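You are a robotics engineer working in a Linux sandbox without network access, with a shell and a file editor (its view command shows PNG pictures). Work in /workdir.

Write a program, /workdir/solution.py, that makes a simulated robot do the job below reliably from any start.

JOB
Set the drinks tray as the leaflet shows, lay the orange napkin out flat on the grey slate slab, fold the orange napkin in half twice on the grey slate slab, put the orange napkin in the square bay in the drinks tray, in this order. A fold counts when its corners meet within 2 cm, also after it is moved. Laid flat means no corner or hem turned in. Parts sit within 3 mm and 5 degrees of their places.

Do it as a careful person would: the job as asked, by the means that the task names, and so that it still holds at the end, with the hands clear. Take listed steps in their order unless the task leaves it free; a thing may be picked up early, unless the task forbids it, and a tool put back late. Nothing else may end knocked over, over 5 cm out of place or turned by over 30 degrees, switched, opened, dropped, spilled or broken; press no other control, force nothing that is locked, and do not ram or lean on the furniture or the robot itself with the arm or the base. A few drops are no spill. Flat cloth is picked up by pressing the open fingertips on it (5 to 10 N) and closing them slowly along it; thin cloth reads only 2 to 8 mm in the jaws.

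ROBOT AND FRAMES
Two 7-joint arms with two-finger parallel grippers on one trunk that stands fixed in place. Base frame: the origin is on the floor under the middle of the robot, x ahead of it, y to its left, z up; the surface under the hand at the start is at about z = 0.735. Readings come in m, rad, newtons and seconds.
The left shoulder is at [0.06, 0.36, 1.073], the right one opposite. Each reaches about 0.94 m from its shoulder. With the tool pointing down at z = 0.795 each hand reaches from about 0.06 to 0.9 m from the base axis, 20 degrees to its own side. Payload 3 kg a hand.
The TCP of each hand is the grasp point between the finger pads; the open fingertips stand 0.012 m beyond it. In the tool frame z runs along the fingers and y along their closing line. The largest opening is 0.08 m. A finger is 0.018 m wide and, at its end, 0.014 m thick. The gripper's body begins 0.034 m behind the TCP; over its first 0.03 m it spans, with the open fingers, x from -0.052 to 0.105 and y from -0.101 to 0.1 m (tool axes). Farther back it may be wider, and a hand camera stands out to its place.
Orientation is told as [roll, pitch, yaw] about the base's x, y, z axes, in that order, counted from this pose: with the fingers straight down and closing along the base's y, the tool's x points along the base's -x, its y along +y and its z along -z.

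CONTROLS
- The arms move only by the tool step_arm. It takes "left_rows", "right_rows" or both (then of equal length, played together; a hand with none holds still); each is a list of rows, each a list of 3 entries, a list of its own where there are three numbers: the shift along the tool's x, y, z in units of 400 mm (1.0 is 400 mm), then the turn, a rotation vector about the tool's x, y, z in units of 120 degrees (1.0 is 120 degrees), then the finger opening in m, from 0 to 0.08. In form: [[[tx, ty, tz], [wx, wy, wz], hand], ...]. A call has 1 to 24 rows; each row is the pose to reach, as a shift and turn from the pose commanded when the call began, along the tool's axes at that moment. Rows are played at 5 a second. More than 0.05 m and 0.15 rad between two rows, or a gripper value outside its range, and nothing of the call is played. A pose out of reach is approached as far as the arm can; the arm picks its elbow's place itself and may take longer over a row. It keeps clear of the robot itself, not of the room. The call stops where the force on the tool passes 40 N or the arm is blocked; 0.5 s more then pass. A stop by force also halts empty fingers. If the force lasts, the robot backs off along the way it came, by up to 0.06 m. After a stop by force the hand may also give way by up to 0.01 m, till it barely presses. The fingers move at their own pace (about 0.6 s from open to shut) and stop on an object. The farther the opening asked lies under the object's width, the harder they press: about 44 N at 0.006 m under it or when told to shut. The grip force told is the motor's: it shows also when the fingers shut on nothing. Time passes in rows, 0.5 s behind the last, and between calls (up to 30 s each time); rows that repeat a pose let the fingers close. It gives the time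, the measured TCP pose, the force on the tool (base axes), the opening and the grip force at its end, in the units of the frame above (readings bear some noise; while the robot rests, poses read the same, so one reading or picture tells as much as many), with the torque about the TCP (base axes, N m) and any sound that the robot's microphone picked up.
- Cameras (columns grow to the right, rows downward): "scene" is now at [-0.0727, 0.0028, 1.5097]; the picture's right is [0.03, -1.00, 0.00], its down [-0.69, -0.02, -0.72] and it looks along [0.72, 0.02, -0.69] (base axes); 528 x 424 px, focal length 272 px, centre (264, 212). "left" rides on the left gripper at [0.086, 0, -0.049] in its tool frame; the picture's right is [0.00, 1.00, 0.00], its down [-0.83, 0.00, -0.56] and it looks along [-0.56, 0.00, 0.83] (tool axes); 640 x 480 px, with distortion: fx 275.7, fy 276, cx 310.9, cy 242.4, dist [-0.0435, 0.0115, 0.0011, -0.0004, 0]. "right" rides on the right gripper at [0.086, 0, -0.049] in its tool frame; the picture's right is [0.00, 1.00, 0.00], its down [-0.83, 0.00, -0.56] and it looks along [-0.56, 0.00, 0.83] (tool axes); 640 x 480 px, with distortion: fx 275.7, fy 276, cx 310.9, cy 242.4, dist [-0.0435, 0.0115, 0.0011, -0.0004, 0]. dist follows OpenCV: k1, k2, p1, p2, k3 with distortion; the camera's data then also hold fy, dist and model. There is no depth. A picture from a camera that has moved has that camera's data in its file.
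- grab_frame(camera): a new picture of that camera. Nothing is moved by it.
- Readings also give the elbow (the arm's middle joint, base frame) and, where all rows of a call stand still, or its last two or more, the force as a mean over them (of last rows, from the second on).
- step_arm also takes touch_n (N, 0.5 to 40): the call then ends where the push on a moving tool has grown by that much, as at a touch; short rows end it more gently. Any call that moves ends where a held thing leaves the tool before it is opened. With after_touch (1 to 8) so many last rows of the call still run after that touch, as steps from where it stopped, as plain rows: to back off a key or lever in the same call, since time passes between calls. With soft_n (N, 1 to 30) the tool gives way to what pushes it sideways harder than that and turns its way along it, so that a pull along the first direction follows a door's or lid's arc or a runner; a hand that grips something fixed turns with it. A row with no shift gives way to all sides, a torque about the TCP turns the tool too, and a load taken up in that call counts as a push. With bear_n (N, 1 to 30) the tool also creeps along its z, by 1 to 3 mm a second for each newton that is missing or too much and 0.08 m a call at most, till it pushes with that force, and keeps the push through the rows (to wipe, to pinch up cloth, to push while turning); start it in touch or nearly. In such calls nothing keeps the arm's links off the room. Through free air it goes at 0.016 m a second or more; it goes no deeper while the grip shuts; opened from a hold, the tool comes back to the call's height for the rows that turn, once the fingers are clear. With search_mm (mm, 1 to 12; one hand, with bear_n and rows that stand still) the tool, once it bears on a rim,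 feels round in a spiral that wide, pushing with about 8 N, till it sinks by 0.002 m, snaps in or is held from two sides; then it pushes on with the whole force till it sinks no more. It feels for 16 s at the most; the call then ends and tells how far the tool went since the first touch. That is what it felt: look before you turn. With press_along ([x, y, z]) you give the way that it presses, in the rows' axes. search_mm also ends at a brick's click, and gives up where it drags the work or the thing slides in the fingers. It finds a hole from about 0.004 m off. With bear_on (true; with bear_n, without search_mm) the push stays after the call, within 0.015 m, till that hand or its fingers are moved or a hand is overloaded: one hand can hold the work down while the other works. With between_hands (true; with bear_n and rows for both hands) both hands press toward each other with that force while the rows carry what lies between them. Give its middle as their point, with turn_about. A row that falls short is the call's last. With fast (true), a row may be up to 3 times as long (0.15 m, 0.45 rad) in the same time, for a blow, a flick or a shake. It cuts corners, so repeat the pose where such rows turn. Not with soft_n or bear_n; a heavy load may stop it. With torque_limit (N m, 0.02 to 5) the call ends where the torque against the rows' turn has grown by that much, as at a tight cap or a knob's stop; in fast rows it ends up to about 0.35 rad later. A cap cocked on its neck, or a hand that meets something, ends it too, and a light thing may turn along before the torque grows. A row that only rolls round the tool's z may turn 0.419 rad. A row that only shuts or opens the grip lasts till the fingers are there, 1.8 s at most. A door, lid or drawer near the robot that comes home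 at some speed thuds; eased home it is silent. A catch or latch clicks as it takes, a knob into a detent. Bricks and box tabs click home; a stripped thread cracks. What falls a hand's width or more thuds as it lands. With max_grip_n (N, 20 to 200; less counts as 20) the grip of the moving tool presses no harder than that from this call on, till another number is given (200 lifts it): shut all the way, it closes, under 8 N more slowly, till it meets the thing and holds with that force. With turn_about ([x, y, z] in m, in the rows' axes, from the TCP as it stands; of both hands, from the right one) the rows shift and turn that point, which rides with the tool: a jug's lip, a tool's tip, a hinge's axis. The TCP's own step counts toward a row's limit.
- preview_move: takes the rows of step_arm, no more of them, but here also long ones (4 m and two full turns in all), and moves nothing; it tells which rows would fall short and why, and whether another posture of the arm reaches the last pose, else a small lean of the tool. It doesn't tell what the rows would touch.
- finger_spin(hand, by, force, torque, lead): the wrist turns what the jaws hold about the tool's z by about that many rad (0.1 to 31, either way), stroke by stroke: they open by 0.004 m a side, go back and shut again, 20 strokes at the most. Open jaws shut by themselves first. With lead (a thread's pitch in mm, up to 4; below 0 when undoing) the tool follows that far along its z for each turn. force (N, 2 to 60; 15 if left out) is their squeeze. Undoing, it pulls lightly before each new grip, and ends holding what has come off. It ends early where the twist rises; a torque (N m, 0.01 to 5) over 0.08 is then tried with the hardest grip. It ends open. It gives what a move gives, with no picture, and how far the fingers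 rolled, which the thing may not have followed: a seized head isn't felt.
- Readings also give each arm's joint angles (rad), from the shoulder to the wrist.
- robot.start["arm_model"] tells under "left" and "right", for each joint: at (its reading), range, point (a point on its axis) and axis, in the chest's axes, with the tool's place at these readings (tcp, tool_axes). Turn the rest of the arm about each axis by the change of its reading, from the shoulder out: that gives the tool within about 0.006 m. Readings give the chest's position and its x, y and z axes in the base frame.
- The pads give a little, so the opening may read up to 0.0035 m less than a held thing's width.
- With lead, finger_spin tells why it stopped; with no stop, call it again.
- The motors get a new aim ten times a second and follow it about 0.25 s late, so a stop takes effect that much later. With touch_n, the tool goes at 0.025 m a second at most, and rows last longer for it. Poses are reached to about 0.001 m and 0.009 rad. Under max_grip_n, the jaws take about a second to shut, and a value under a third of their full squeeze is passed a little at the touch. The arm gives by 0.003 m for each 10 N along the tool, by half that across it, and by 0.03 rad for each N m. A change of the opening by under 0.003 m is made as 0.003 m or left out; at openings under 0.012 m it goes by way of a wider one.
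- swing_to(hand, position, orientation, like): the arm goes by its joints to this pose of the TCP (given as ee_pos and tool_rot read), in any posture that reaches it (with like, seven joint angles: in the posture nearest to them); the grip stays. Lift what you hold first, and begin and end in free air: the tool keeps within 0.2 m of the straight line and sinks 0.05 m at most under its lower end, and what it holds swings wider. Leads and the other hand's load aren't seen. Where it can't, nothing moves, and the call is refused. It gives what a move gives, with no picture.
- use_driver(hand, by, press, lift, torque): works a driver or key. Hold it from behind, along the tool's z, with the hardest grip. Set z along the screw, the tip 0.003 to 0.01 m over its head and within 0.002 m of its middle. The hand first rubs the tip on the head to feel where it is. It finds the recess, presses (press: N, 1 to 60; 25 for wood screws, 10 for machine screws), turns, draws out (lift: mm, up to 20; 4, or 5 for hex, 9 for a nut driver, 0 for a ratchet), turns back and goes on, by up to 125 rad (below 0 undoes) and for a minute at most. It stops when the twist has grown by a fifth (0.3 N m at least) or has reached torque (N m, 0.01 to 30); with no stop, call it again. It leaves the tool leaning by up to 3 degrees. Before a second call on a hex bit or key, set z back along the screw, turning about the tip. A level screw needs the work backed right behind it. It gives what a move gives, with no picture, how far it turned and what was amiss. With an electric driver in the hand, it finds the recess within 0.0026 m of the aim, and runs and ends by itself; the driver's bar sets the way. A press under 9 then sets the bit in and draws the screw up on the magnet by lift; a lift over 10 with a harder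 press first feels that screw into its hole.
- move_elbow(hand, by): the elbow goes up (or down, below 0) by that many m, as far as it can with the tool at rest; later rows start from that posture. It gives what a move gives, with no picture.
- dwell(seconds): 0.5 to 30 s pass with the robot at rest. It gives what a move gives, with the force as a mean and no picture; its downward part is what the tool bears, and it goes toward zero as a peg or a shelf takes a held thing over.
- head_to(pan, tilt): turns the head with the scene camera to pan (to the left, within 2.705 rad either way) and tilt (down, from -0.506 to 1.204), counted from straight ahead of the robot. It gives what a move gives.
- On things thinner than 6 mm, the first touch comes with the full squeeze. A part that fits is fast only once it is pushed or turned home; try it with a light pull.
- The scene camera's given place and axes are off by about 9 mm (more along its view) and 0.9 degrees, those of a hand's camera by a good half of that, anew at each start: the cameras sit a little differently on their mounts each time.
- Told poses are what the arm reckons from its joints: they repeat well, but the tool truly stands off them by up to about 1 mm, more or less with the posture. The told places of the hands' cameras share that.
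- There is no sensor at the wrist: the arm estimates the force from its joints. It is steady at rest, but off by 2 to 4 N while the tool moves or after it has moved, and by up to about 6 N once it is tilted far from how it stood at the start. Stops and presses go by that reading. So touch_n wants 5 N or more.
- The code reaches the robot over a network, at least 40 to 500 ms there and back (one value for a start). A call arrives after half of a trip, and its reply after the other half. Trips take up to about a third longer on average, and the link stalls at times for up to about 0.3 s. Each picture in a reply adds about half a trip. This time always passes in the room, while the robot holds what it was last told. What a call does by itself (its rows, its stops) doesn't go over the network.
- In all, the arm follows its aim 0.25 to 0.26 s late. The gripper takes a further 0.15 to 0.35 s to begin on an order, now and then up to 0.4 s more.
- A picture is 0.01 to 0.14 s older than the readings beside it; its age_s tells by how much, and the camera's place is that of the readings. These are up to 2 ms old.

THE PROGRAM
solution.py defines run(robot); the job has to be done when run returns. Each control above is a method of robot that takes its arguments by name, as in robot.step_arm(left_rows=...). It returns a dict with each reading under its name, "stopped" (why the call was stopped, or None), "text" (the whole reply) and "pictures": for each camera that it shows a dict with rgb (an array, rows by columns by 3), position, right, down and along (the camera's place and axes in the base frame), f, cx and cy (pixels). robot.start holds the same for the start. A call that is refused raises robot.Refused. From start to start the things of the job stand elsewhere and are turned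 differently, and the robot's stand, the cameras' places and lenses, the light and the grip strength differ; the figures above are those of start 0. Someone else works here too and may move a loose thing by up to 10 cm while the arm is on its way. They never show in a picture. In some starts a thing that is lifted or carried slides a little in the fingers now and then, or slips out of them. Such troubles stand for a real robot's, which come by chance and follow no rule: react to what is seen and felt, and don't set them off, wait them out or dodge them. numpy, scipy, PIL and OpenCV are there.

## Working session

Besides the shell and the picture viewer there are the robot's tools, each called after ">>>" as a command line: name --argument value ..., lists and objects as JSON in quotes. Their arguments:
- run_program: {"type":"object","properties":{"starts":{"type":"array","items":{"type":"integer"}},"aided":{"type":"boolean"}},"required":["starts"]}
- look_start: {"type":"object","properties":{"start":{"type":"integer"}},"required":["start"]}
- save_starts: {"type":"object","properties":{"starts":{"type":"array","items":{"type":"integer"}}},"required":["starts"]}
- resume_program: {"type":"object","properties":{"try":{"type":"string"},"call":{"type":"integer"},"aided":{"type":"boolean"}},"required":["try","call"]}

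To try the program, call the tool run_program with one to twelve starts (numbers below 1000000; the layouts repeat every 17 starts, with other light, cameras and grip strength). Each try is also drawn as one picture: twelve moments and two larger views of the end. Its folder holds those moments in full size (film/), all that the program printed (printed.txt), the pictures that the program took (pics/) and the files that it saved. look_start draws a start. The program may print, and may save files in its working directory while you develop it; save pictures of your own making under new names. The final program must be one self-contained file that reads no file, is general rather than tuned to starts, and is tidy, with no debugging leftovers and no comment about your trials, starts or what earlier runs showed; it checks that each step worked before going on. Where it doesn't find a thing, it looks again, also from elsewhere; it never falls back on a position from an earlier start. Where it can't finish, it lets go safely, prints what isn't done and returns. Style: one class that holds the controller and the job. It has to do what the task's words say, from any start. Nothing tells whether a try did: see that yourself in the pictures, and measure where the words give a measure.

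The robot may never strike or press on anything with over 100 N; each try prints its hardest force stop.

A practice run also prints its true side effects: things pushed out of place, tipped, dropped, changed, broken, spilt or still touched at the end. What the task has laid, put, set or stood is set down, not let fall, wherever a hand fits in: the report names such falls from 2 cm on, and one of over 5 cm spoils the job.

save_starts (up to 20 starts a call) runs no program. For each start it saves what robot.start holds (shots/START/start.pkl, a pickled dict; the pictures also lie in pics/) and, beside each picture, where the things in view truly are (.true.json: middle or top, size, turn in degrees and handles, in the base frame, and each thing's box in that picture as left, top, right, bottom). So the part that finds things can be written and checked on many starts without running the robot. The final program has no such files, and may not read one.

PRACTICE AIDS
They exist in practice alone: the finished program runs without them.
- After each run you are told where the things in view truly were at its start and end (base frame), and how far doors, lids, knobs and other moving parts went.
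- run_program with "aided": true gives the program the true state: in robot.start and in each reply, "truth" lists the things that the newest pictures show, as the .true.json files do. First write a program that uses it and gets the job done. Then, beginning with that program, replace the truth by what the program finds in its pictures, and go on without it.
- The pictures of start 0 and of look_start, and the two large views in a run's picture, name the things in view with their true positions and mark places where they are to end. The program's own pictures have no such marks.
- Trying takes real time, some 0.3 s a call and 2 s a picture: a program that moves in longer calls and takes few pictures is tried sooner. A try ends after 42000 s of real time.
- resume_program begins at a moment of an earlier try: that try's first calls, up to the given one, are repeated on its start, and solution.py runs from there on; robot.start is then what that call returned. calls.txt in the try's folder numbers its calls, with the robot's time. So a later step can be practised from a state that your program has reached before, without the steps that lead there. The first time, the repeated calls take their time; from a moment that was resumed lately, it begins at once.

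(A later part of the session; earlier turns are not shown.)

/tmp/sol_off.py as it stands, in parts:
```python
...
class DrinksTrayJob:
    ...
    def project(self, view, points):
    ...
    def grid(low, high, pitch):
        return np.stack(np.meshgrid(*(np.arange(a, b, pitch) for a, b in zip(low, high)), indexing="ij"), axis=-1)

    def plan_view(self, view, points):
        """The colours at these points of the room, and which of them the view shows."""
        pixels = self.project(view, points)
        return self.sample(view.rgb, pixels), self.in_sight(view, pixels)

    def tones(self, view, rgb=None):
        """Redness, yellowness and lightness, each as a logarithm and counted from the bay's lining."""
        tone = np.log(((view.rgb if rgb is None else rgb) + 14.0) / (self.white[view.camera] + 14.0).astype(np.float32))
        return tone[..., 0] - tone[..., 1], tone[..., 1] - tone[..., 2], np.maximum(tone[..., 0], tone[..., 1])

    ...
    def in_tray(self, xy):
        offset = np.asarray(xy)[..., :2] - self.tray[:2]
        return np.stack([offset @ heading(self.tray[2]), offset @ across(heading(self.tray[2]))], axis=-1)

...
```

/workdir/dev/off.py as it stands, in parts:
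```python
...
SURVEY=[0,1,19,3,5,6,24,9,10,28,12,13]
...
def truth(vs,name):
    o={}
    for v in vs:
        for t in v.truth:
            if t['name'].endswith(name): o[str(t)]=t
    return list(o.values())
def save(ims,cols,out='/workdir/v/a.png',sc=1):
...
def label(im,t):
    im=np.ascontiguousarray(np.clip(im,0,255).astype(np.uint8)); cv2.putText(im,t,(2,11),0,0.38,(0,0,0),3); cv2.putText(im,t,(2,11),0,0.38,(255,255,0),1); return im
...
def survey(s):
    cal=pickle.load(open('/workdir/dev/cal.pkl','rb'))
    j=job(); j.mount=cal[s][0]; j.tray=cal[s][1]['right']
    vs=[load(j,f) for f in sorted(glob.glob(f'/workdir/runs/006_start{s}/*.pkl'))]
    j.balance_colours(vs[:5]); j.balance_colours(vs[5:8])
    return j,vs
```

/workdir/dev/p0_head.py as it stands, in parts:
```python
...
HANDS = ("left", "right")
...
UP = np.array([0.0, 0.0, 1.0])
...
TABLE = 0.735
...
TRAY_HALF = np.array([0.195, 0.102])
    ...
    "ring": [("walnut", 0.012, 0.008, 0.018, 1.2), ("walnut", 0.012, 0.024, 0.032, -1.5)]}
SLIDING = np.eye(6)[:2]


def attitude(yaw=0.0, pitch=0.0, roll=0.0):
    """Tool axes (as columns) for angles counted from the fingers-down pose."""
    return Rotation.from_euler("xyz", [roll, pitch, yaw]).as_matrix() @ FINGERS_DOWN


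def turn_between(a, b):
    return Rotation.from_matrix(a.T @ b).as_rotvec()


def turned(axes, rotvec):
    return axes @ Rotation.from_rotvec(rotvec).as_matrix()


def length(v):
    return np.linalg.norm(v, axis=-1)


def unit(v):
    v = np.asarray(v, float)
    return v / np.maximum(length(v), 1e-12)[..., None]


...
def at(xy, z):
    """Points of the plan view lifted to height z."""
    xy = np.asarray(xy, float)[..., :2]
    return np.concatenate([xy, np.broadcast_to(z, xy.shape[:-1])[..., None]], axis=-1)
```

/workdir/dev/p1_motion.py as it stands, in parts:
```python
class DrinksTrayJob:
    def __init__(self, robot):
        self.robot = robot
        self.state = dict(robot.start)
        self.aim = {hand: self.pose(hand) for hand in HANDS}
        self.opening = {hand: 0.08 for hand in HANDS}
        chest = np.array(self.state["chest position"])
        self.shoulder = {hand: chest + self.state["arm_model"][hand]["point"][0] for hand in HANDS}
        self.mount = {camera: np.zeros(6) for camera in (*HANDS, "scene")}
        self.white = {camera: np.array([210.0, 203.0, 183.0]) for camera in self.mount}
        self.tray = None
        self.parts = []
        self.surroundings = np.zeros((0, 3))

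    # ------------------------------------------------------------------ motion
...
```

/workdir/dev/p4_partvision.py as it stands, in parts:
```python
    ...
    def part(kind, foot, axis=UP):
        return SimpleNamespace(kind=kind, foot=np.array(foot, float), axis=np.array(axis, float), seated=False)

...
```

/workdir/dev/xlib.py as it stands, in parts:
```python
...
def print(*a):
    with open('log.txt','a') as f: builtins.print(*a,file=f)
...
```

```bash
cd /workdir; cat dev/p3_trayvision.py dev/p4_partvision.py dev/p5_plan.py
```

```text
    # ---------------------------------------------------------- seeing the tray

    def on_tray(self, uv, tray=None):
        """Points of the tray's own frame in the plan of the room."""
        tray = self.tray if tray is None else tray
        uv = np.asarray(uv, float)
        return tray[:2] + uv[..., :1] * heading(tray[2]) + uv[..., 1:2] * across(heading(tray[2]))

    def in_tray(self, xy):
        offset = np.asarray(xy)[..., :2] - self.tray[:2]
        return np.stack([offset @ heading(self.tray[2]), offset @ across(heading(self.tray[2]))], axis=-1)

    def spot_tray(self, views):
        """The rough pose of the tray from its pale bay in dark wood, and how well that matches."""
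        pitch = 0.004
        places = self.grid((0.36, -0.75), (1.16, 0.6), pitch)
        total, count = np.zeros(places.shape[:2]), np.zeros(places.shape[:2])
        for view in views:
            colours, seen = self.plan_view(view, at(places, TRAY_TOP - 0.005))
            if seen.any():
                level = np.log(colours + 25.0) @ [-1.0, 2.0, 0.0]
                total += seen * (level - np.median(level[seen]))
                count += seen
        picture = (total / np.maximum(count, 1)).astype(np.float32)
        window = self.grid((-0.24, -0.24), (0.242, 0.242), pitch)
        best = (-1.0, None)
        for angle in np.radians(np.arange(-180, 180, 2.0)):
            uv = np.stack([window @ heading(angle), window @ across(heading(angle))], axis=-1)
            bay = np.all(np.abs(uv - BAY_MIDDLE) < BAY_HALF, axis=-1)
            body = np.all(np.abs(uv) < TRAY_HALF, axis=-1)
            around = np.all(np.abs(uv) < TRAY_HALF + 0.016, axis=-1).astype(np.float32)
            pattern = np.where(bay, 1.0, np.where(body, 0.0, 0.6))
            pattern = (around * (pattern - np.average(pattern, weights=around))).astype(np.float32)
            mean, square = (cv2.matchTemplate(picture ** k, around, cv2.TM_CCORR) for k in (1, 2))
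            spread = np.sqrt(np.maximum(square - mean ** 2 / around.sum(), 0) + 0.01 * around.sum())
            match = cv2.matchTemplate(picture, pattern, cv2.TM_CCORR) / spread / np.linalg.norm(pattern)
            i, j = np.unravel_index(match.argmax(), match.shape)
            if match[i, j] > best[0]:
                best = (float(match[i, j]), np.array([*(places[i, j] - window[0, 0]), angle]))
        return best[1], best[0]

    def tray_edges(self, view, bay_only):
        """Points (u, v, z) on the tray's edges that this view shows, their bright sides and their kinds."""
        eye = self.in_tray(self.frame(view)[0])
        points, bright, rising = [], [], []
        for axis, sign in itertools.product((0, 1), (-1, 1)):
            out, along = sign * np.eye(2)[axis], np.eye(2)[1 - axis]
            for middle, half, is_bay in ((BAY_MIDDLE, BAY_HALF, True), (np.zeros(2), TRAY_HALF, False)):
                inside = (eye - middle) @ out < half[axis]
                if is_bay or (inside and not bay_only):
                    steps = np.arange(0.016 - half[1 - axis], half[1 - axis] - 0.015, 0.005)
                    points.append(at(middle + out * half[axis] + steps[:, None] * along, TRAY_FLOOR if is_bay and inside else TRAY_TOP))
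                    bright.append(np.tile(-out if is_bay else out, (len(steps), 1)))
                    rising.append(np.full(len(steps), is_bay))
        for kind, seats in ({} if bay_only else SEATS).items():
            ring = heading(np.arange(0, 2 * np.pi, 0.004 / SEAT_RADIUS[kind]))
            for seat in seats:
                points.append(at(seat + SEAT_RADIUS[kind] * ring, TRAY_TOP))
                bright.append(ring)
                rising.append(np.full(len(ring), True))
        return np.concatenate(points), np.concatenate(bright), np.concatenate(rising)

    def match_tray(self, view, reach, free=None):
        points, bright, rising = self.tray_edges(view, reach > 8)
        pixels, beside, ahead = (self.project(view, at(self.on_tray(points[:, :2] + 0.001 * shift), points[:, 2]))
                                 for shift in (0 * bright, across(bright), bright))
        normals = across(unit(beside - pixels))
        normals *= np.sign(np.sum(normals * (ahead - pixels), axis=1))[:, None]
        found, weights = self.find_edges(view, pixels, normals, reach, rising, free)
        shown = self.in_sight(view, pixels, free)
        return SimpleNamespace(view=view, points=points[shown], found=found[shown], normals=normals[shown], weights=weights[shown])

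    def tray_misfit(self, match, tray):
        pixels = self.project(match.view, at(self.on_tray(match.points, tray), match.points[:, 2]))
        return np.sum((pixels - match.found) * match.normals, axis=1)

    def fit_tray(self, views, reaches=(5, 3, 2), calibrate=None):
        """Fit the tray's pose to its edges, and with it the mount of the camera to calibrate.

        Gives for each view the share of its edge points that agree."""
        masks = [self.unhidden(view) for view in views]
        for reach in reaches:
            matches = [self.match_tray(view, reach, free) for view, free in zip(views, masks)]

            def misfit(values):
                terms = [(values[:3] - self.tray) / [0.01, 0.01, 0.05]]
                if calibrate:
                    self.mount[calibrate] = values[3:].copy()
                    terms.append(values[3:] / np.repeat([0.003, 0.006], 3))
                return np.concatenate(terms + [m.weights * self.tray_misfit(m, values[:3]) for m in matches])

            start = np.concatenate([self.tray, self.mount[calibrate] if calibrate else []])
            values = least_squares(misfit, start, loss="soft_l1" if reach > 8 else "cauchy", f_scale=reach / 5, x_scale=0.001, max_nfev=25).x
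            misfit(values)
            self.tray = values[:3]
        return [np.sum((np.abs(self.tray_misfit(m, self.tray)) < 1.2) & (m.weights > 0.05)) / max(len(m.points), 40) for m in matches]

    def balance_colours(self, views):
        lining = at(self.on_tray(self.grid(BAY_MIDDLE - 0.05, BAY_MIDDLE + 0.05, 0.004)), TRAY_FLOOR)
        shades = [np.median(colours[seen], axis=0) for colours, seen in (self.plan_view(v, lining) for v in views) if seen.sum() > 50]
        self.white[views[0].camera] = np.median([shade for shade in shades if shade.max() < 245] or shades, axis=0)

    # --------------------------------------------------------- seeing the parts

    @staticmethod
    def part(kind, foot, axis=UP):
        return SimpleNamespace(kind=kind, foot=np.array(foot, float), axis=np.array(axis, float), seated=False)

    @staticmethod
    def to_room(part, local):
        """Points of a part's own frame (z along its axis) in the room."""
        swing = np.cross(UP, part.axis)
        lean = unit(swing) * np.arctan2(length(swing), part.axis[2])
        return part.foot + local @ Rotation.from_rotvec(lean).as_matrix().T

    def paint_part(self, view, canvas, part, value, grow=0.0):
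        circle = heading(np.linspace(0, 2 * np.pi, 24, endpoint=False))
        hoops = self.to_room(part, np.array([at((r + grow) * circle, z) for r, z in PROFILES[part.kind]]))
        origin, axes = self.frame(view)
        if ((hoops - origin) @ axes[:, 2]).min() > 0.01:
            for k in range(len(hoops) - 1):
                self.paint(view, canvas, hoops[k:k + 2].reshape(-1, 3), value)

    def unhidden(self, view, subject=None):
        """The pixels where no hand and no known part stands in front of the subject (the tray if there is none)."""
        free, eye = view.free.copy(), self.frame(view)[0]
        for part in self.parts:
            if subject is None:
                self.paint_part(view, free, part, 0, 0.002)
            elif part is not subject and length((part.foot - subject.foot)[:2]) > 0.02:
                if length((part.foot - eye)[:2]) < length((subject.foot - eye)[:2]):
                    self.paint_part(view, free, part, 0, 0.002)
        return free

    def colour_maps(self, view):
        """For each pixel, how much it looks like each of the parts' colours."""
        if not hasattr(view, "maps"):
            red, yellow, light = self.tones(view)
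            view.maps = {
                "green": ramp(0.2 * yellow - red, 0.0, 0.15) * ramp(yellow, 0.08, 0.25),
                "yellow": ramp(red, -0.12, -0.02) * np.maximum(ramp(yellow - 2.3 * red, 0.05, 0.2), ramp(yellow - 1.5 * red, 0.2, 0.5)) * ramp(light, -1.3, -0.8),
                "amber": ramp(yellow - 0.6 * red, 0.3, 0.55) * ramp(red - 0.12 * yellow, 0.08, 0.2) * ramp(light, -0.9, -0.5),
                "dark": ramp(-light, 0.55, 0.95),
                "wine": ramp(red - 0.8 * yellow, 0.12, 0.02) * np.maximum(ramp(-light, 0.5, 0.9), 0.6 * ramp(red, 0.15, 0.08)) * ramp(red, -0.3, -0.12),
                "walnut": ramp(red - 0.8 * yellow, 0.04, 0.14) * ramp(-light, 0.35, 0.75)}
        return view.maps

    def votes(self, views, kind, places, pitch):
        """How well a part of this kind standing at each place accounts for the colours in the views."""
        score = np.zeros(places.shape[:2])
        for colour, height, inner, outer, weight in MARKS[kind]:
            total, count = np.zeros_like(score), np.zeros_like(score)
            for view in views:
                pixels = self.project(view, at(places, TABLE + height))
                seen = self.in_sight(view, pixels)
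                total += seen * np.sqrt(self.sample(self.colour_maps(view)[colour], pixels))
                count += seen
            shared = (total / np.maximum(count, 1)) ** 2
            reach = int(outer / pitch) + 1
            radius = pitch * length(self.grid((-reach, -reach), (reach + 1, reach + 1), 1))
            band = ((radius >= inner) & (radius <= outer)).astype(float)
            known = np.minimum(count, min(len(views), 2)) / min(len(views), 2)
            score += weight * cv2.filter2D(shared * known, -1, band / band.sum(), borderType=cv2.BORDER_CONSTANT)
        return score

    def outline(self, view, part):
        """Points on the part's outline in its own frame, their pixels and their outward normals there."""
        axes = self.to_room(part, np.eye(3)) - part.foot
        eye = axes @ (self.frame(view)[0] - part.foot)
        spacing = 2.5 * length(eye) / view.focal[0]
        points, tangents = [], []
        for profile in filter(np.any, (PROFILES[part.kind], INSIDES.get(part.kind))):
            spots, ways = [], []
            for r, z in profile:
                circle = heading(np.arange(0, 2 * np.pi, spacing / r))
                spots.append(at(r * circle, z))
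                ways.append(at(across(circle), 0.0))
            for (r0, z0), (r1, z1) in zip(profile[:-1], profile[1:]):
                grazing = (r0 + (r1 - r0) / (z1 - z0) * (eye[2] - z0)) / max(length(eye[:2]), 1e-6)
                for side in (-1, 1) if abs(grazing) < 1 else ():
                    out = heading(bearing(eye) + side * np.arccos(grazing))
                    low, way = at(r0 * out, z0), at((r1 - r0) * out, z1 - z0)
                    count = int(length(np.cross(way, unit(eye))) / spacing)
                    spots.append(low + (np.arange(count)[:, None] + 0.5) / max(count, 1) * way)
                    ways.append(np.tile(unit(way), (count, 1)))
            spots, ways = np.concatenate(spots), np.concatenate(ways)
            levels = np.union1d(profile[:, 1], np.arange(profile[0, 1], profile[-1, 1], 0.001))
            share = (levels - eye[2]) / (spots[:, 2:] - eye[2] + 1e-9)
            passing = length(eye[:2] + share[..., None] * (spots[:, None, :2] - eye[:2]))
            clear = np.max(np.interp(levels, profile[:, 1], profile[:, 0]) - passing, axis=1) < 0.0001
            points.append(spots[clear])
            tangents.append(ways[clear])
        points, tangents = np.concatenate(points), np.concatenate(tangents)
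        pixels, ahead, outside = (self.project(view, self.to_room(part, p))
                                  for p in (points, points + 0.001 * tangents, points * [1.05, 1.05, 1]))
        normals = across(unit(ahead - pixels))
        return points, pixels, normals * np.sign(np.sum(normals * (outside - pixels), axis=1))[:, None]

    def shifted(self, part, freedoms, amounts):
        """The part moved by these amounts along its freedoms: rows of a shift of its foot and a change of its axis."""
        change = np.asarray(amounts) @ freedoms
        return self.part(part.kind, part.foot + change[:3], unit(part.axis + change[3:]))

    def outline_terms(self, view, free, part, freedoms, above):
        points, pixels, normals = self.outline(view, part)
        keep = self.in_sight(view, pixels, free) & (points[:, 2] >= above)
        points, pixels, normals = points[keep], pixels[keep], normals[keep]
        slopes = [np.sum((self.project(view, self.to_room(self.shifted(part, freedoms, 1e-4 * e), points)) - pixels) * normals, axis=1) / 1e-4
                  for e in np.eye(len(freedoms))]
        return pixels, normals, np.array(slopes).T

    def fit_part(self, views, part, span, freedoms=SLIDING, above=0.0):
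        """The part moved by up to span along each freedom to where its outline meets the pictures' edges.

        Its quality is the share of the outline that does."""
        masks = [self.unhidden(view, part) for view in views]
        steps = np.linspace(-span, span, 21 if len(freedoms) < 3 else 13)
        trials = np.array(list(itertools.product(steps, repeat=len(freedoms))))
        merit = -1e-3 * length(trials)
        for view, free in zip(views, masks):
            pixels, normals, slopes = self.outline_terms(view, free, part, freedoms, above)
            if len(pixels):
                moves = np.round(2 * slopes @ trials.T).astype(int)
                most = np.abs(moves).max() + 4
                strength = self.edge_strength(view, pixels, normals, np.arange(-most, most + 1) / 2)
                merit += np.take_along_axis(strength / (strength + 12.0), moves + most, axis=1).sum(axis=0)
        part = self.shifted(part, freedoms, trials[merit.argmax()])
        agree = np.zeros(0)
        for _ in range(3):
            normal, pull, agree = np.eye(len(freedoms)) / 0.002 ** 2, np.zeros(len(freedoms)), np.zeros(0)
            for view, free in zip(views, masks):
                pixels, normals, slopes = self.outline_terms(view, free, part, freedoms, above)
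                if len(pixels):
                    found, clear = self.find_edges(view, pixels, normals, 2, free=free)
                    gaps = np.sum((found - pixels) * normals, axis=1)
                    weights = clear / (1 + (gaps / 0.7) ** 2)
                    normal += slopes.T @ (slopes * weights[:, None])
                    pull += slopes.T @ (weights * gaps)
                    agree = np.append(agree, (np.abs(gaps) < 1.3) & (clear > 0.1))
            part = self.shifted(part, freedoms, np.linalg.solve(normal, pull))
        part.quality = agree.sum() / max(len(agree), 20)
        return part

    def detect(self, views, kind, count, taken):
        """Up to count parts of this kind standing on the table, away from the taken ones."""
        pitch = 0.003
        places = self.grid((0.46, self.tray[1] - 0.56), (1.08, self.tray[1] + 0.42), pitch)
        score = self.votes(views, kind, places, pitch)
        score[np.all(np.abs(self.in_tray(places)) < TRAY_HALF + 0.008, axis=-1)] = 0
        radius = PROFILES[kind][:, 0].max()
        for other in taken:
            if {kind, other.kind} != {"stopper", "ring"}:
                score[length(places - other.foot[:2]) < radius + PROFILES[other.kind][:, 0].max() - 0.006] = 0
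        found = []
        while len(found) < count + 2 and score.max() > 0.2:
            best = np.unravel_index(score.argmax(), score.shape)
            part = self.fit_part(views, self.part(kind, at(places[best], TABLE)), 0.007)
            part.vote = score[best]
            found.append(part)
            score[length(places - places[best]) < 1.7 * radius] = 0
        return sorted(found, key=lambda part: -part.vote * part.quality)

    # ------------------------------------------------------ reach and clearance

    def wrist(self, hand, positions, axes):
        """Where the wrist is for these poses of the tool, with the arm as little stretched as can be."""
        along = axes[..., 2]
        flange = positions - WRIST_BACK * along
        home = self.shoulder[hand] - flange
        return flange + WRIST_ASIDE * unit(home - np.sum(home * along, axis=-1)[..., None] * along)

    def spare_reach(self, hand, positions, axes):
        return ARM_LENGTH - length(self.wrist(hand, positions, axes) - self.shoulder[hand])

    def easy_yaw(self, hand, position):
        """The yaw at which the last joint is in the middle of its range."""
        return bearing(position - self.shoulder[hand]) - SIDE[hand] * np.pi / 4

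    def surface_points(self, part):
        profile = PROFILES[part.kind]
        levels = np.union1d(profile[:, 1], np.arange(0, profile[-1, 1], 0.012))
        circle = heading(np.linspace(0, 2 * np.pi, 16, endpoint=False))
        return self.to_room(part, np.concatenate([at(np.interp(z, profile[:, 1], profile[:, 0]) * circle, z) for z in levels]))

    def obstacles(self, leave_out=None):
        deck = at(self.on_tray(self.grid(-TRAY_HALF, TRAY_HALF + 0.001, 0.017)), TRAY_TOP).reshape(-1, 3)
        return np.concatenate([deck, self.surroundings] + [self.surface_points(p) for p in self.parts if p is not leave_out])

    def clearance(self, hand, positions, axes, opening, points):
        """For each of the tool's poses, the gap between the hand and the table or the nearest point."""
        points = points[length(points - positions.mean(axis=0)) < 0.33]
        points = np.vstack([points, [[9.0, 9.0, 9.0]]]).astype(np.float32)
        x, y, z = np.moveaxis((points - positions[:, None].astype(np.float32)) @ axes.astype(np.float32), -1, 0)

        def outside(*gaps):
            return np.sqrt(sum(np.maximum(gap, 0) ** 2 for gap in gaps).min(axis=1))

        def beyond(value, low, high):
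            return np.abs(value - float(low + high) / 2) - float(high - low) / 2

        gaps = [outside(*(beyond(v, a, b) for v, a, b in zip((x, y, z), low, high))) for low, high in HAND_BOXES]
        gaps += [outside(np.hypot(x, y) - radius, beyond(z, low, high)) for radius, low, high in HAND_DRUMS]
        thickness = 0.015 + 0.012 * ramp(-z, 0.008, 0.022)
        gaps.append(1.6 * outside(np.abs(x) - 0.01, np.abs(np.abs(y) - (opening + thickness) / 2) - thickness / 2, beyond(z, -0.035, 0.012)))
        wrist = self.wrist(hand, positions, axes)
        for back in (0.0, 0.08, 0.16):
            joint = wrist + back * unit(self.shoulder[hand] - wrist)
            gaps += [length(points - joint[:, None]).min(axis=1) - 0.075, joint[:, 2] - 0.06 - TABLE]
        corners = np.array([corner for box in HAND_BOXES for corner in itertools.product(*box.T)])
        gaps.append(positions[:, 2] + (axes[:, 2] @ corners.T).min(axis=1) - TABLE)
        return np.min(gaps, axis=0)
```

```bash
cd /workdir; cat dev/xlib.py dev/x1.py dev/x2.py dev/off.py dev/t_cal.py dev/t_det.py lsall.py dev/mont.py; cat /tmp/q.py
```

```text
import pickle, time, builtins
def print(*a):
    with open('log.txt','a') as f: builtins.print(*a,file=f)
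np.set_printoptions(precision=4,suppress=True,linewidth=200)
class X(DrinksTrayJob):
    t0=time.time(); n=0
    def log(s,m,h='left'):
        print(m,s.state['time_s'],round(time.time()-s.t0,1),s.state[h+'_ee_pos'],np.round((s.pose(h)[0]-s.aim[h][0])*1000,1),s.state[h+'_tool_rot'],s.state[h+'_ft_force'],s.state[h+'_width'],s.state[h+'_grasp_force'],(s.state['stopped'] or '')[:70],[l for l in s.state['text'].split('\n') if 'reach' in l or 'sound' in l])
    def snap(s,c,name=''):
        rep=s.robot.grab_frame(camera=c)
        s.n+=1
        pickle.dump(dict(pic=rep['pictures'][c],cam=c,truth=rep.get('truth'),st={k:v for k,v in s.state.items() if k not in('pictures',)}),open(f'{s.n:03d}{name}.pkl','wb'))
        if 'truth' in rep: s.state['truth']=rep['truth']
        return rep
    def nap(s):
        return [t for t in s.state['truth'] if 'napkin' in t['name']][0]
    def corners(s): return np.array(s.nap()['own_corners'])
    def yawto(s,h,p,yaw,pitch=0,opening=None,step=0.04):
        p0,R=s.aim[h]; e=Rotation.from_matrix(R@FINGERS_DOWN).as_euler('xyz')
        mid=lambda q: bearing(q-s.shoulder[h])-SIDE[h]*0.785
        p=np.array(p,float)
        y0=mid(p0)+wrap(e[2]-mid(p0)); y1=mid(p)+wrap(yaw-mid(p))
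        return s.through(h,[(p0+(p-p0)*k,attitude(y0+(y1-y0)*k,e[1]+(pitch-e[1])*k,e[0]*(1-k))) for k in (1/3,2/3,1)],opening,step)
    def xpinch(s,h,xy,yaw,pitch=0,w=0.04,force=7,z0=0.765):
        s.yawto(h,at(xy,0.82),yaw,pitch,w); s.move(h,at(xy,z0))
        s.move(h,at(xy,0.735),step=0.005,touch_n=6); s.log('touch',h)
        s.fingers(h,[w,w]+list(np.arange(w-0.005,0.004,-0.005))+[0,0],bear_n=force)
        s.fingers(h,[0]); s.log('pinch',h)
    def play(s,paths,**o):
        r=super().play(paths,**o)
        if (r and 'as was asked' not in r) or 'reach' in s.state['text'] or 'sound' in s.state['text']:
            for h in paths: s.log('  !'+h,h)
        return r
def run(robot):
    s=X(robot); h='left'
    slab=np.array([0.72,0.313])
    C=s.corners(); m=np.array(s.nap()['centre'])
    d=unit((m-C[3])[:2]); yaw=bearing(d)
    s.move('right',[0.5,-0.2,1.05])
    s.xpinch(h,C[3][:2]+0.025*d,wrap(yaw+0.785,np.pi)-0.785)
    s.move(h,at(slab+[0.1,-0.05],1.10),step=0.03); s.log('up')
    s.yawto('right',[0.62,0.10,1.02],0.9,-0.25);s.log('r','right')
    u=unit([-1,0.8])
    for k,tw in enumerate([0,1.57,-1.57]):
        s.yawto(h,at(slab-0.13*u,1.10),bearing(-u)+tw)
        s.fingers(h,[0]*4)
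        s.snap('right','hang'); print(s.corners())
        s.through(h,[(at(slab-0.13*u,1.07),s.aim[h][1]),(at(slab+0.19*u,0.77),s.aim[h][1])],step=0.03); s.log('laid')
        s.snap('right','laid'); print(s.corners(),s.nap()['lies_open'])
    s.move(h,at(slab+0.19*u,0.753)); s.fingers(h,[0.04]); s.move(h,at(slab+0.19*u,0.85))
    s.move('right',[0.5,-0.2,1.05],attitude())
    s.yawto(h,at(slab+[0.05,0],0.98),0,0.35,0.08); s.snap(h,'top'); s.log('top')
def run(robot):
    s=X(robot); pi=np.pi
    s.move('left',[0.45,0.42,1.05])
    h='right'
    s.move(h,at(s.aim[h][0],1.03))
    for p,y,t in [((0.62,-0.30,0.98),0,0.15),((0.64,-0.05,0.98),0,0.15),((0.74,-0.22,0.98),pi/2,0.1),((0.74,-0.06,0.95),pi,0.45),((0.80,-0.33,0.96),pi,0.5)]:
        s.yawto(h,p,y,t); s.log('v',h); s.snap(h,'r')
    s.yawto(h,[0.45,-0.42,1.05],0,0)
    h='left'
    for p,y,t in [((0.64,0.0,0.98),0,0.15),((0.74,0.14,0.98),-pi/2,0.1),((0.74,0.0,0.95),-pi,0.45),((0.70,0.3,1.0),-pi,0.45)]:
        s.yawto(h,p,y,t); s.log('v',h); s.snap(h,'l')
import glob,pickle,sys,os
src=''.join(open(f).read() for f in sorted(glob.glob('/workdir/dev/p[0-9]*.py')))
open('/tmp/sol_off.py','w').write(src)
exec(compile(src,'/tmp/sol_off.py','exec'),globals())
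np.set_printoptions(precision=4,suppress=True,linewidth=200)
SURVEY=[0,1,19,3,5,6,24,9,10,28,12,13]
def job():
    return DrinksTrayJob(SimpleNamespace(start=pickle.load(open('/workdir/shots/0/start.pkl','rb'))))
def load(j,f):
    d=pickle.load(open(f,'rb')); j.state.update(d['st'])
    if 'mount' in d: j.mount=d['mount']
    v=j.view_of(d.get('cam','right'),d['pic']); v.truth=d.get('truth'); v.raw=d['pic']['rgb']; v.d=d; return v
def truth(vs,name):
    o={}
    for v in vs:
        for t in v.truth:
            if t['name'].endswith(name): o[str(t)]=t
    return list(o.values())
def save(ims,cols,out='/workdir/v/a.png',sc=1):
    ims=[np.clip(i,0,255).astype(np.uint8) for i in ims]
    ims=[np.dstack([i]*3) if i.ndim==2 else i for i in ims]
    H=max(i.shape[0] for i in ims);W=max(i.shape[1] for i in ims)
    ims=[cv2.copyMakeBorder(i,0,H-i.shape[0]+1,0,W-i.shape[1]+1,0) for i in ims]
    while len(ims)%cols: ims.append(ims[0]*0)
    im=np.vstack([np.hstack(ims[i:i+cols]) for i in range(0,len(ims),cols)])[:,:,::-1]
    if sc!=1: im=cv2.resize(im,None,fx=sc,fy=sc,interpolation=cv2.INTER_AREA if sc<1 else cv2.INTER_CUBIC)
    cv2.imwrite(out,im)
def label(im,t):
    im=np.ascontiguousarray(np.clip(im,0,255).astype(np.uint8)); cv2.putText(im,t,(2,11),0,0.38,(0,0,0),3); cv2.putText(im,t,(2,11),0,0.38,(255,255,0),1); return im
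NAMES={'decanter':'decanter','stopper':'glass stopper','pot':'olive pot','lid':'pot lid','glass':'liqueur glass','ring':'stopper ring'}
def trueparts(j,vs):
    return [j.part(k,[*t['centre'][:2],t['foot_top_z'][0]]) for k,n in NAMES.items() for t in truth(vs,n)]
def survey(s):
    cal=pickle.load(open('/workdir/dev/cal.pkl','rb'))
    j=job(); j.mount=cal[s][0]; j.tray=cal[s][1]['right']
    vs=[load(j,f) for f in sorted(glob.glob(f'/workdir/runs/006_start{s}/*.pkl'))]
    j.balance_colours(vs[:5]); j.balance_colours(vs[5:8])
    return j,vs
exec(open('/workdir/dev/off.py').read())
import time
cal={}
for s in SURVEY:
    j=job(); vs=[load(j,f) for f in sorted(glob.glob(f'/workdir/runs/006_start{s}/*.pkl'))]
    t=truth(vs,'walnut drinks tray')[0]; T=np.array([*t['centre'][:2],np.radians(t['yaw'])])
    o=f'{s} '
    trays={}
    for h,V in (('right',vs[:5]),('left',vs[5:8])):
        t0=time.time()
        j.tray,sc=j.spot_tray(V); e0=j.tray-T
        q=j.fit_tray(V,(18,10,5),h)
        for v in V: j.mask_fingers(v)
        q=j.fit_tray(V,(3,2),h)
        e=j.tray-T; trays[h]=j.tray
        r=np.concatenate([j.tray_misfit(m,j.tray)[m.weights>0.3] for m in [j.match_tray(v,2) for v in V]])
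        print(s,h[0],f'{sc:.2f}',np.round(e0*[1e3,1e3,57.3]),np.round(e*[1e3,1e3,57.3],1),np.round(j.mount[h]*1e3,1),np.round(q,2),f'{np.median(abs(r)):.2f} {time.time()-t0:.1f}s')
    cal[s]=(j.mount,trays)
pickle.dump(cal,open('/workdir/dev/cal.pkl','wb'))
exec(open('/workdir/dev/off.py').read())
import time
for s in SURVEY:
    j,vs=survey(s); T=trueparts(j,vs); taken=[]; o=f'{s} '; t0=time.time()
    for k in MARKS:
        n=6 if k=='glass' else 1
        F=j.detect(vs[:5],k,n,taken); taken+=F[:n]
        e=[min(length((p.foot-t.foot)[:2]) for t in T if t.kind==k)*1e3 for p in F[:n]]
        o+=f"| {k[:3]} {len(e)} e{max(e+[0]):.1f} v{min([p.vote for p in F[:n]]+[9]):.2f} q{min([p.quality for p in F[:n]]+[9]):.2f} "+''.join(f'({p.vote:.2f},{p.quality:.2f})' for p in F[n:n+1])
    print(o,round(time.time()-t0,1))
import json,sys,pickle
def things(s):
    seen={}
    for c in ['scene','left','right']:
        for t in json.load(open(f'shots/{s}/pics/000_{c}.true.json'))['things']:
            t.pop('box',None)
            seen.setdefault(json.dumps(t),t)
    return list(seen.values())
if __name__=='__main__':
  for s in map(int,sys.argv[1:]):
    T=things(s)
    o=f'{s}: '
    for t in T:
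        n=t['name'].split()[-1] if 'bay' not in t['name'] else 'bay'
        if n in('bay','cap'): continue
        c=t.get('centre',t.get('top'))
        o+=f"{n[:4] if n!='glass' else 'g'}({c[0]:.2f},{c[1]:.2f}"+(f",{t['yaw']:.0f}" if n in('tray','slab','leaflet') else '')+') '
    print(o)
import sys,pickle,cv2,numpy as np
# usage: mont.py out cols scale [-r] files...
a=sys.argv[1:]; out=a[0]; cols=int(a[1]); sc=float(a[2]); fs=a[3:]
rot='-r' in fs; fs=[f for f in fs if f!='-r']
ims=[]
for f in fs:
    im=pickle.load(open(f,'rb'))['pic']['rgb'][:,:,::-1].copy() if f.endswith('.pkl') else cv2.imread(f)
    if rot: im=im[::-1,::-1].copy()
    im=cv2.resize(im,None,fx=sc,fy=sc,interpolation=cv2.INTER_CUBIC if sc>1 else cv2.INTER_AREA)
    lab='/'.join(f.replace('/pics','').split('/')[-2:])[:-4]
    cv2.putText(im,lab,(3,12),0,0.4,(0,0,0),3);cv2.putText(im,lab,(3,12),0,0.4,(0,255,255),1)
    ims.append(im)
H=max(i.shape[0] for i in ims);W=max(i.shape[1] for i in ims)
ims=[cv2.copyMakeBorder(i,0,H-i.shape[0],0,W-i.shape[1],0) for i in ims]
while len(ims)%cols: ims.append(ims[0]*0)
cv2.imwrite(out,np.vstack([np.hstack(ims[i:i+cols]) for i in range(0,len(ims),cols)]))
exec(open('/workdir/dev/off.py').read())
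sys.path.insert(0,'/workdir'); from lsall import things
import time
Y,Pi=np.meshgrid(np.radians(np.arange(-180,180,5.)),np.radians(np.arange(-30,56,2.5)));Y=Y.ravel();Pi=Pi.ravel()
A=Rotation.from_euler('xyz',np.c_[0*Y,Pi,Y]).as_matrix()@FINGERS_DOWN
for s in range(17):
    j=job(); t=[t for t in things(s) if t['name']=='walnut drinks tray'][0]; j.tray=np.array([*t['centre'][:2],np.radians(t['yaw'])])
    o=f"{s} {t['yaw']:.0f}"
    d=j.on_tray(SEATS['decanter'][0]); p=j.on_tray(SEATS['pot'][0])
    j.parts=[j.part('decanter',at(d,0.743)),j.part('stopper',at(d,0.743+0.128-0.015))]
    G=sorted(j.on_tray(SEATS['glass']),key=lambda g:-g[0])
    for k,f,hgt,w in [('pot',at(p,0.743),0.046,0.064),('lid',at(p,0.786),0.029,0.026)]+[('glass',at(g,0.743),0.048,0.044) for g in G]:
        best=(-1,)
        for h in HANDS:
            P=np.tile(f+hgt*UP,(len(Y),1)); ok=(j.spare_reach(h,P,A)>0.005)&(abs(wrap(Y-j.easy_yaw(h,f)))<2.75)
            if ok.any():
                c=j.clearance(h,P[ok],A[ok],w,j.obstacles()); i=(np.minimum(c,0.012)-1e-3*abs(Pi[ok])).argmax()
                best=max(best,(round(min(c[i],0.012)*1e3),h[0],round(np.degrees(Y[ok][i])),round(np.degrees(Pi[ok][i]))))
        o+=f' {k[0]}:'+','.join(map(str,best)); j.parts.append(j.part(k,f))
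    print(o)
```

View /workdir/start0/pics/000_scene.png

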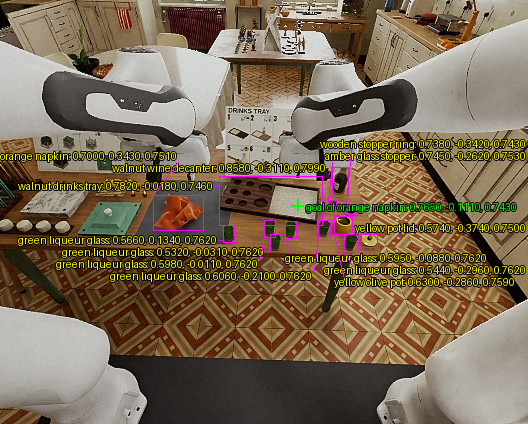

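```bash
cd /workdir; python3 lsall.py $(seq 0 16); python3 dev/mont.py v/a.png 3 0.6 runs/006_start9/*.pkl
```

```text
0: tray(0.78,-0.02,80) deca(0.86,-0.31) stop(0.74,-0.26) g(0.53,-0.03) g(0.57,0.13) g(0.59,-0.09) g(0.60,-0.01) g(0.54,-0.30) g(0.61,-0.21) pot(0.63,-0.29) lid(0.57,-0.37) napk(0.70,0.34) slab(0.72,0.31,0) ring(0.74,-0.34) 
1: tray(0.78,-0.06,-89) deca(0.97,-0.33) stop(0.83,-0.37) g(0.59,0.11) g(0.59,0.05) g(0.61,-0.15) g(0.57,-0.32) g(0.81,-0.31) g(0.56,-0.23) pot(0.56,-0.06) lid(0.66,-0.32) napk(0.67,0.26) slab(0.72,0.31,0) ring(0.83,-0.37) 
2: tray(0.77,-0.12,89) deca(0.83,-0.38) stop(0.66,-0.35) g(0.52,-0.01) g(0.61,-0.05) g(0.61,-0.17) g(0.57,0.07) g(0.61,-0.26) g(0.53,-0.32) pot(0.65,-0.42) lid(0.57,-0.41) napk(0.71,0.22) slab(0.72,0.26,0) ring(0.74,-0.39) leaf(1.03,-0.10,-87) 
3: tray(0.80,-0.04,-87) deca(0.93,-0.33) stop(0.74,-0.29) g(0.64,0.11) g(0.57,-0.01) g(0.61,-0.16) g(0.63,-0.07) g(0.54,-0.11) g(0.65,-0.31) pot(0.82,-0.30) lid(0.56,-0.26) napk(0.71,0.37) slab(0.72,0.31,0) roof(0.65,0.60) 
4: tray(0.79,-0.09,-95) deca(0.88,-0.35) stop(0.61,-0.13) g(0.56,0.10) g(0.62,0.03) g(0.63,-0.06) g(0.55,-0.12) g(0.62,-0.28) g(0.63,-0.20) pot(0.67,-0.36) lid(0.58,-0.37) napk(0.73,0.29) slab(0.72,0.31,0) ring(0.74,-0.34) 
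5: tray(0.80,0.00,90) deca(0.84,-0.37) stop(0.93,-0.28) g(0.56,0.00) g(0.63,0.04) g(0.77,-0.28) g(0.62,-0.06) g(0.60,-0.14) g(0.62,-0.25) pot(0.66,-0.35) lid(0.57,-0.37) napk(0.71,0.34) slab(0.72,0.31,0) ring(0.74,-0.34) 
6: tray(0.78,0.03,84) deca(0.87,-0.25) stop(0.68,-0.23) g(0.60,0.16) g(0.54,0.06) g(0.61,0.06) g(0.57,-0.04) g(0.61,-0.13) g(0.59,-0.19) pot(0.66,-0.31) lid(0.57,-0.29) napk(0.66,0.37) ring(0.68,-0.23) 
7: tray(0.80,-0.06,-95) deca(0.81,-0.42) stop(0.84,-0.35) g(0.63,-0.17) g(0.65,-0.31) g(0.62,0.04) g(0.56,-0.06) g(0.56,-0.18) g(0.56,-0.26) pot(0.72,-0.31) lid(0.60,-0.40) napk(0.69,0.23) ring(0.74,-0.39) roof(0.65,0.55) 
8: tray(0.79,0.00,-88) deca(0.91,-0.34) stop(0.62,-0.22) g(0.60,0.10) g(0.63,-0.08) g(0.53,0.05) g(0.56,-0.26) g(0.55,-0.09) g(0.60,0.00) pot(0.77,-0.27) lid(0.69,-0.27) napk(0.65,0.31) slab(0.72,0.31,0) ring(0.74,-0.34) 
9: tray(0.80,-0.02,87) deca(0.88,-0.36) stop(0.70,-0.40) g(0.56,0.10) g(0.64,0.02) g(0.56,-0.05) g(0.60,-0.13) g(0.61,-0.25) g(0.55,-0.20) pot(0.65,-0.33) lid(0.57,-0.37) napk(0.69,0.37) slab(0.72,0.31,0) ring(0.74,-0.34) 
10: tray(0.80,-0.05,-91) deca(0.89,-0.37) stop(0.85,-0.29) g(0.64,0.05) g(0.62,-0.01) g(0.53,0.07) g(0.62,-0.12) g(0.55,-0.15) g(0.91,-0.30) pot(0.64,-0.35) lid(0.59,-0.24) napk(0.64,0.25) slab(0.72,0.31,0) ring(0.74,-0.34) 
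11: tray(0.79,-0.07,-94) deca(0.81,-0.33) stop(0.73,-0.32) g(0.60,0.12) g(0.61,0.02) g(0.53,0.02) g(0.57,-0.13) g(0.53,-0.22) g(0.60,-0.21) pot(0.67,-0.37) lid(0.58,-0.34) napk(0.69,0.24) slab(0.72,0.31,0) ring(0.73,-0.32) 
12: tray(0.76,-0.13,-91) deca(0.91,-0.43) stop(0.81,-0.37) g(0.60,-0.03) g(0.54,-0.02) g(0.57,-0.12) g(0.56,-0.21) g(0.61,-0.29) g(0.66,-0.38) pot(0.65,-0.46) lid(0.57,-0.41) napk(0.73,0.17) slab(0.72,0.21,0) roof(0.65,0.50) 
13: tray(0.80,-0.10,92) deca(0.84,-0.41) stop(0.75,-0.50) g(0.54,-0.02) g(0.65,-0.25) g(0.62,0.01) g(0.65,-0.14) g(0.72,-0.36) g(0.61,-0.38) pot(0.56,-0.46) lid(0.53,-0.32) napk(0.73,0.20) slab(0.72,0.21,0) roof(0.65,0.50) 
14: tray(0.79,-0.07,-86) deca(0.92,-0.33) stop(0.84,-0.33) g(0.60,0.10) g(0.64,-0.01) g(0.54,0.01) g(0.63,-0.09) g(0.58,-0.18) g(0.56,-0.09) pot(0.66,-0.33) lid(0.57,-0.29) napk(0.68,0.36) slab(0.72,0.31,0) ring(0.74,-0.34) 
15: tray(0.78,-0.10,-87) deca(0.86,-0.35) stop(0.75,-0.33) g(0.55,0.08) g(0.62,-0.28) g(0.56,-0.02) g(0.58,-0.10) g(0.56,-0.17) g(0.56,-0.29) pot(0.67,-0.36) lid(0.57,-0.38) napk(0.69,0.33) slab(0.72,0.31,0) ring(0.75,-0.33) 
16: tray(0.79,-0.06,-86) deca(0.81,-0.32) stop(0.85,-0.39) g(0.59,0.12) g(0.61,0.05) g(0.62,-0.01) g(0.58,-0.09) g(0.62,-0.20) g(0.56,-0.30) pot(0.66,-0.35) lid(0.58,-0.38) napk(0.67,0.30) slab(0.72,0.31,0) ring(0.74,-0.34) roof(0.65,0.60) 
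```

View /workdir/v/a.png

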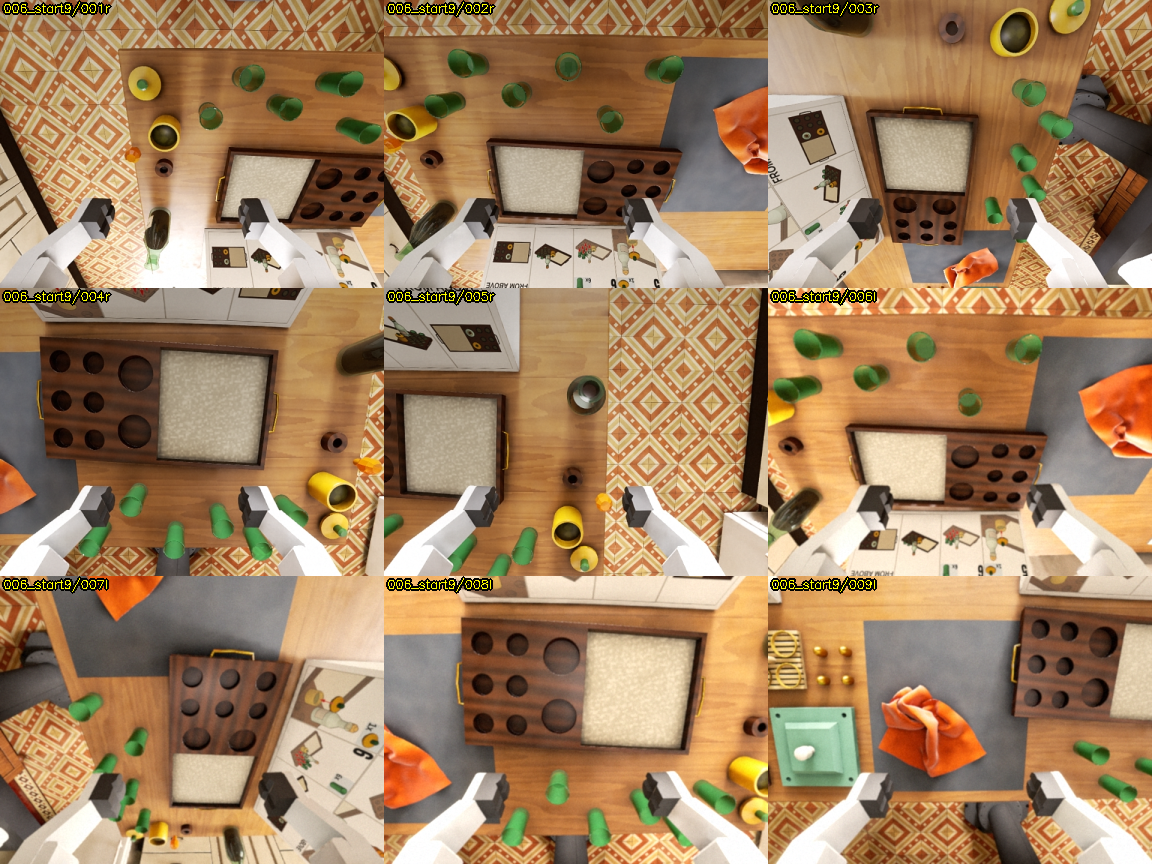

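```bash
cd /workdir; python3 - <<'E'
import re
p=open('dev/p0_head.py').read()
p=p.replace('''SLIDING = np.eye(6)[:2]
''','''SLIDING = np.eye(6)[:2]
COUNTS = {"pot": 1, "lid": 1, "glass": 6, "decanter": 1, "stopper": 1, "ring": 1}
# How high over its foot the fingertips take each part, and how wide it is there.
GRIPS = {"decanter": (0.098, 0.0276), "stopper": (0.0185, 0.029), "pot": (0.033, 0.056), "lid": (0.0175, 0.0165), "glass": (0.035, 0.037)}
# The part that each closure sits in, and how deep.
CLOSES = {"stopper": ("decanter", 0.015), "lid": ("pot", 0.005)}
PITCHES, YAWS = np.radians(np.arange(-30, 61, 2.5)), np.radians(np.arange(-180, 180, 7.5))


class Unfinished(Exception):
    """A step of the job could not be done."""
''')
p=p.replace('''def length(v):''','''def swing(a, b):
    """The shortest rotation vector that takes direction a to direction b."""
    normal = np.cross(a, b)
    return unit(normal) * np.arctan2(length(normal), np.sum(a * b, axis=-1))[..., None]


def rotation(rotvec):
    return Rotation.from_rotvec(rotvec).as_matrix()


def length(v):''')
p=p.replace("return axes @ Rotation.from_rotvec(rotvec).as_matrix()","return axes @ rotation(rotvec)")
open('dev/p0_head.py','w').write(p)
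p=open('dev/p4_partvision.py').read()
p=p.replace('''        swing = np.cross(UP, part.axis)
        lean = unit(swing) * np.arctan2(length(swing), part.axis[2])
        return part.foot + local @ Rotation.from_rotvec(lean).as_matrix().T
''','''        return part.foot + local @ rotation(swing(UP, part.axis)).T
''')
p+='''    def find_leaflet(self, views):
        """Points on the leaflet that leans behind the tray, for the hands to keep clear of."""
        places = self.grid((self.tray[0], self.tray[1] - 0.4), (1.1, self.tray[1] + 0.4), 0.004)
        pale, count = np.zeros(places.shape[:2]), np.zeros(places.shape[:2])
        for view in views:
            colours, seen = self.plan_view(view, at(places, TABLE))
            red, yellow, light = self.tones(view, colours)
            pale += seen & (red < 0.07) & (yellow < 0.08) & (light > -0.45)
            count += seen
        paper = (pale > 0.7 * count) & (count > 1) & np.any(np.abs(self.in_tray(places)) > TRAY_HALF + 0.005, axis=-1)
        labels, _ = ndimage.label(ndimage.binary_opening(paper))
        if labels.any():
            paper = labels == 1 + np.bincount(labels.ravel())[1:].argmax()
            columns = np.flatnonzero(paper.any(axis=0))[::3]
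            foot = places[paper.argmax(axis=0)[columns], columns]
            self.surroundings = np.concatenate([at(foot + [0.4 * rise, 0.0], TABLE + rise) for rise in np.arange(0, 0.28, 0.02)])

'''
open('dev/p4_partvision.py','w').write(p)
p=open('dev/p1_motion.py').read()
p=p.replace('''        self.parts = []
''','''        self.parts = []
        self.held = {hand: None for hand in HANDS}
''')
open('dev/p1_motion.py','w').write(p)
E
cat > /tmp/l.py <<'E'
exec(open('/workdir/dev/off.py').read())
ims=[]
for s in SURVEY:
    j,vs=survey(s); j.find_leaflet(vs[:8])
    f=j.surroundings[j.surroundings[:,2]<0.74]
    t=truth(vs,'leaflet'); 
    print(s,j.tray,f[:,1].min(),f[:,1].max(),np.round(f[::4,0],3),[(x['centre'],x['yaw']) for x in t if abs(x['centre'][1])<0.3])
    v=vs[2]; im=v.raw.copy()
    for q in j.project(v,j.surroundings): cv2.circle(im,tuple(np.clip(q,-999,999).astype(int).tolist()),2,(255,0,0),-1)
    ims.append(im)
save(ims,4,sc=0.45)
E
python3 /tmp/l.py
```

```text
0 [ 0.7813 -0.0171  1.3981] -0.22111970568627165 0.15088029431372868 [0.937 0.937 0.941 0.937 0.941 0.945 0.945 1.061] [([1.031, -0.016, 0.868], -91.0)]
1 [ 0.7825 -0.06   -1.5547] -0.26795352554110036 0.16404647445890003 [0.951 0.943 0.939 0.939 0.935 0.931 0.927 1.027 1.063 1.095] [([1.023, -0.051, 0.868], -86.0)]
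19 [ 0.7693 -0.1212  1.5465] -0.3132061629419145 -0.001206162941914224 [0.961 0.957 0.957 0.953 0.949 0.945 0.941] [([1.035, -0.1, 0.868], -87.0)]
3 [ 0.7958 -0.0436 -1.5082] -0.21960851867865944 0.23639148132134097 [1.012 0.944 0.944 0.948 0.952 0.96  0.964 1.088 1.06  1.076] [([1.045, -0.012, 0.868], -95.0)]
5 [0.7968 0.0026 1.5769] -0.1653809410349334 0.1706190589650669 [0.969 0.953 0.957 0.957 0.961 0.965 0.965 1.041] [([1.05, 0.04, 0.868], -93.0)]
6 [0.785  0.0251 1.4562] -0.21091620673569395 0.05308379326430629 [0.941 0.941 0.945 0.945 0.949 0.953] [([1.035, -0.05, 0.868], -93.0)]
24 [ 0.796  -0.064  -1.6639] -0.29604697031045446 0.015953029689545817 [1.028 0.956 0.96  0.96  0.964 0.964 0.968] [([1.053, -0.085, 0.868], -92.0)]
9 [ 0.8043 -0.0171  1.5098] -0.301078633013854 0.11892136698614636 [1.048 1.004 0.948 0.944 0.944 0.948 0.948 0.952 1.068] [([1.038, -0.036, 0.868], -91.0)]
10 [ 0.8003 -0.0511 -1.5934] -0.21510291811428384 0.09689708188571644 [0.98  0.972 0.968 0.964 0.96  0.96  0.96 ] [([1.05, -0.002, 0.868], -86.0)]
28 [ 0.7872 -0.067  -1.6379] -0.26299357547956803 0.049006424520432246 [0.975 0.971 0.971 0.971 0.967 0.967 0.967] [([1.056, -0.055, 0.868], -88.0)]
12 [ 0.7563 -0.1326 -1.5911] -0.3085666517091772 0.1354333482908232 [0.936 0.928 0.924 0.924 0.92  0.916 0.912 0.98  1.048 1.076] [([1.008, -0.09, 0.868], -86.0)]
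13 [ 0.7986 -0.1033  1.602 ] -0.3873416326302852 -0.07534163263028493 [0.975 0.951 0.951 0.951 0.955 0.955 0.955] [([1.043, -0.173, 0.868], -91.0)]
```

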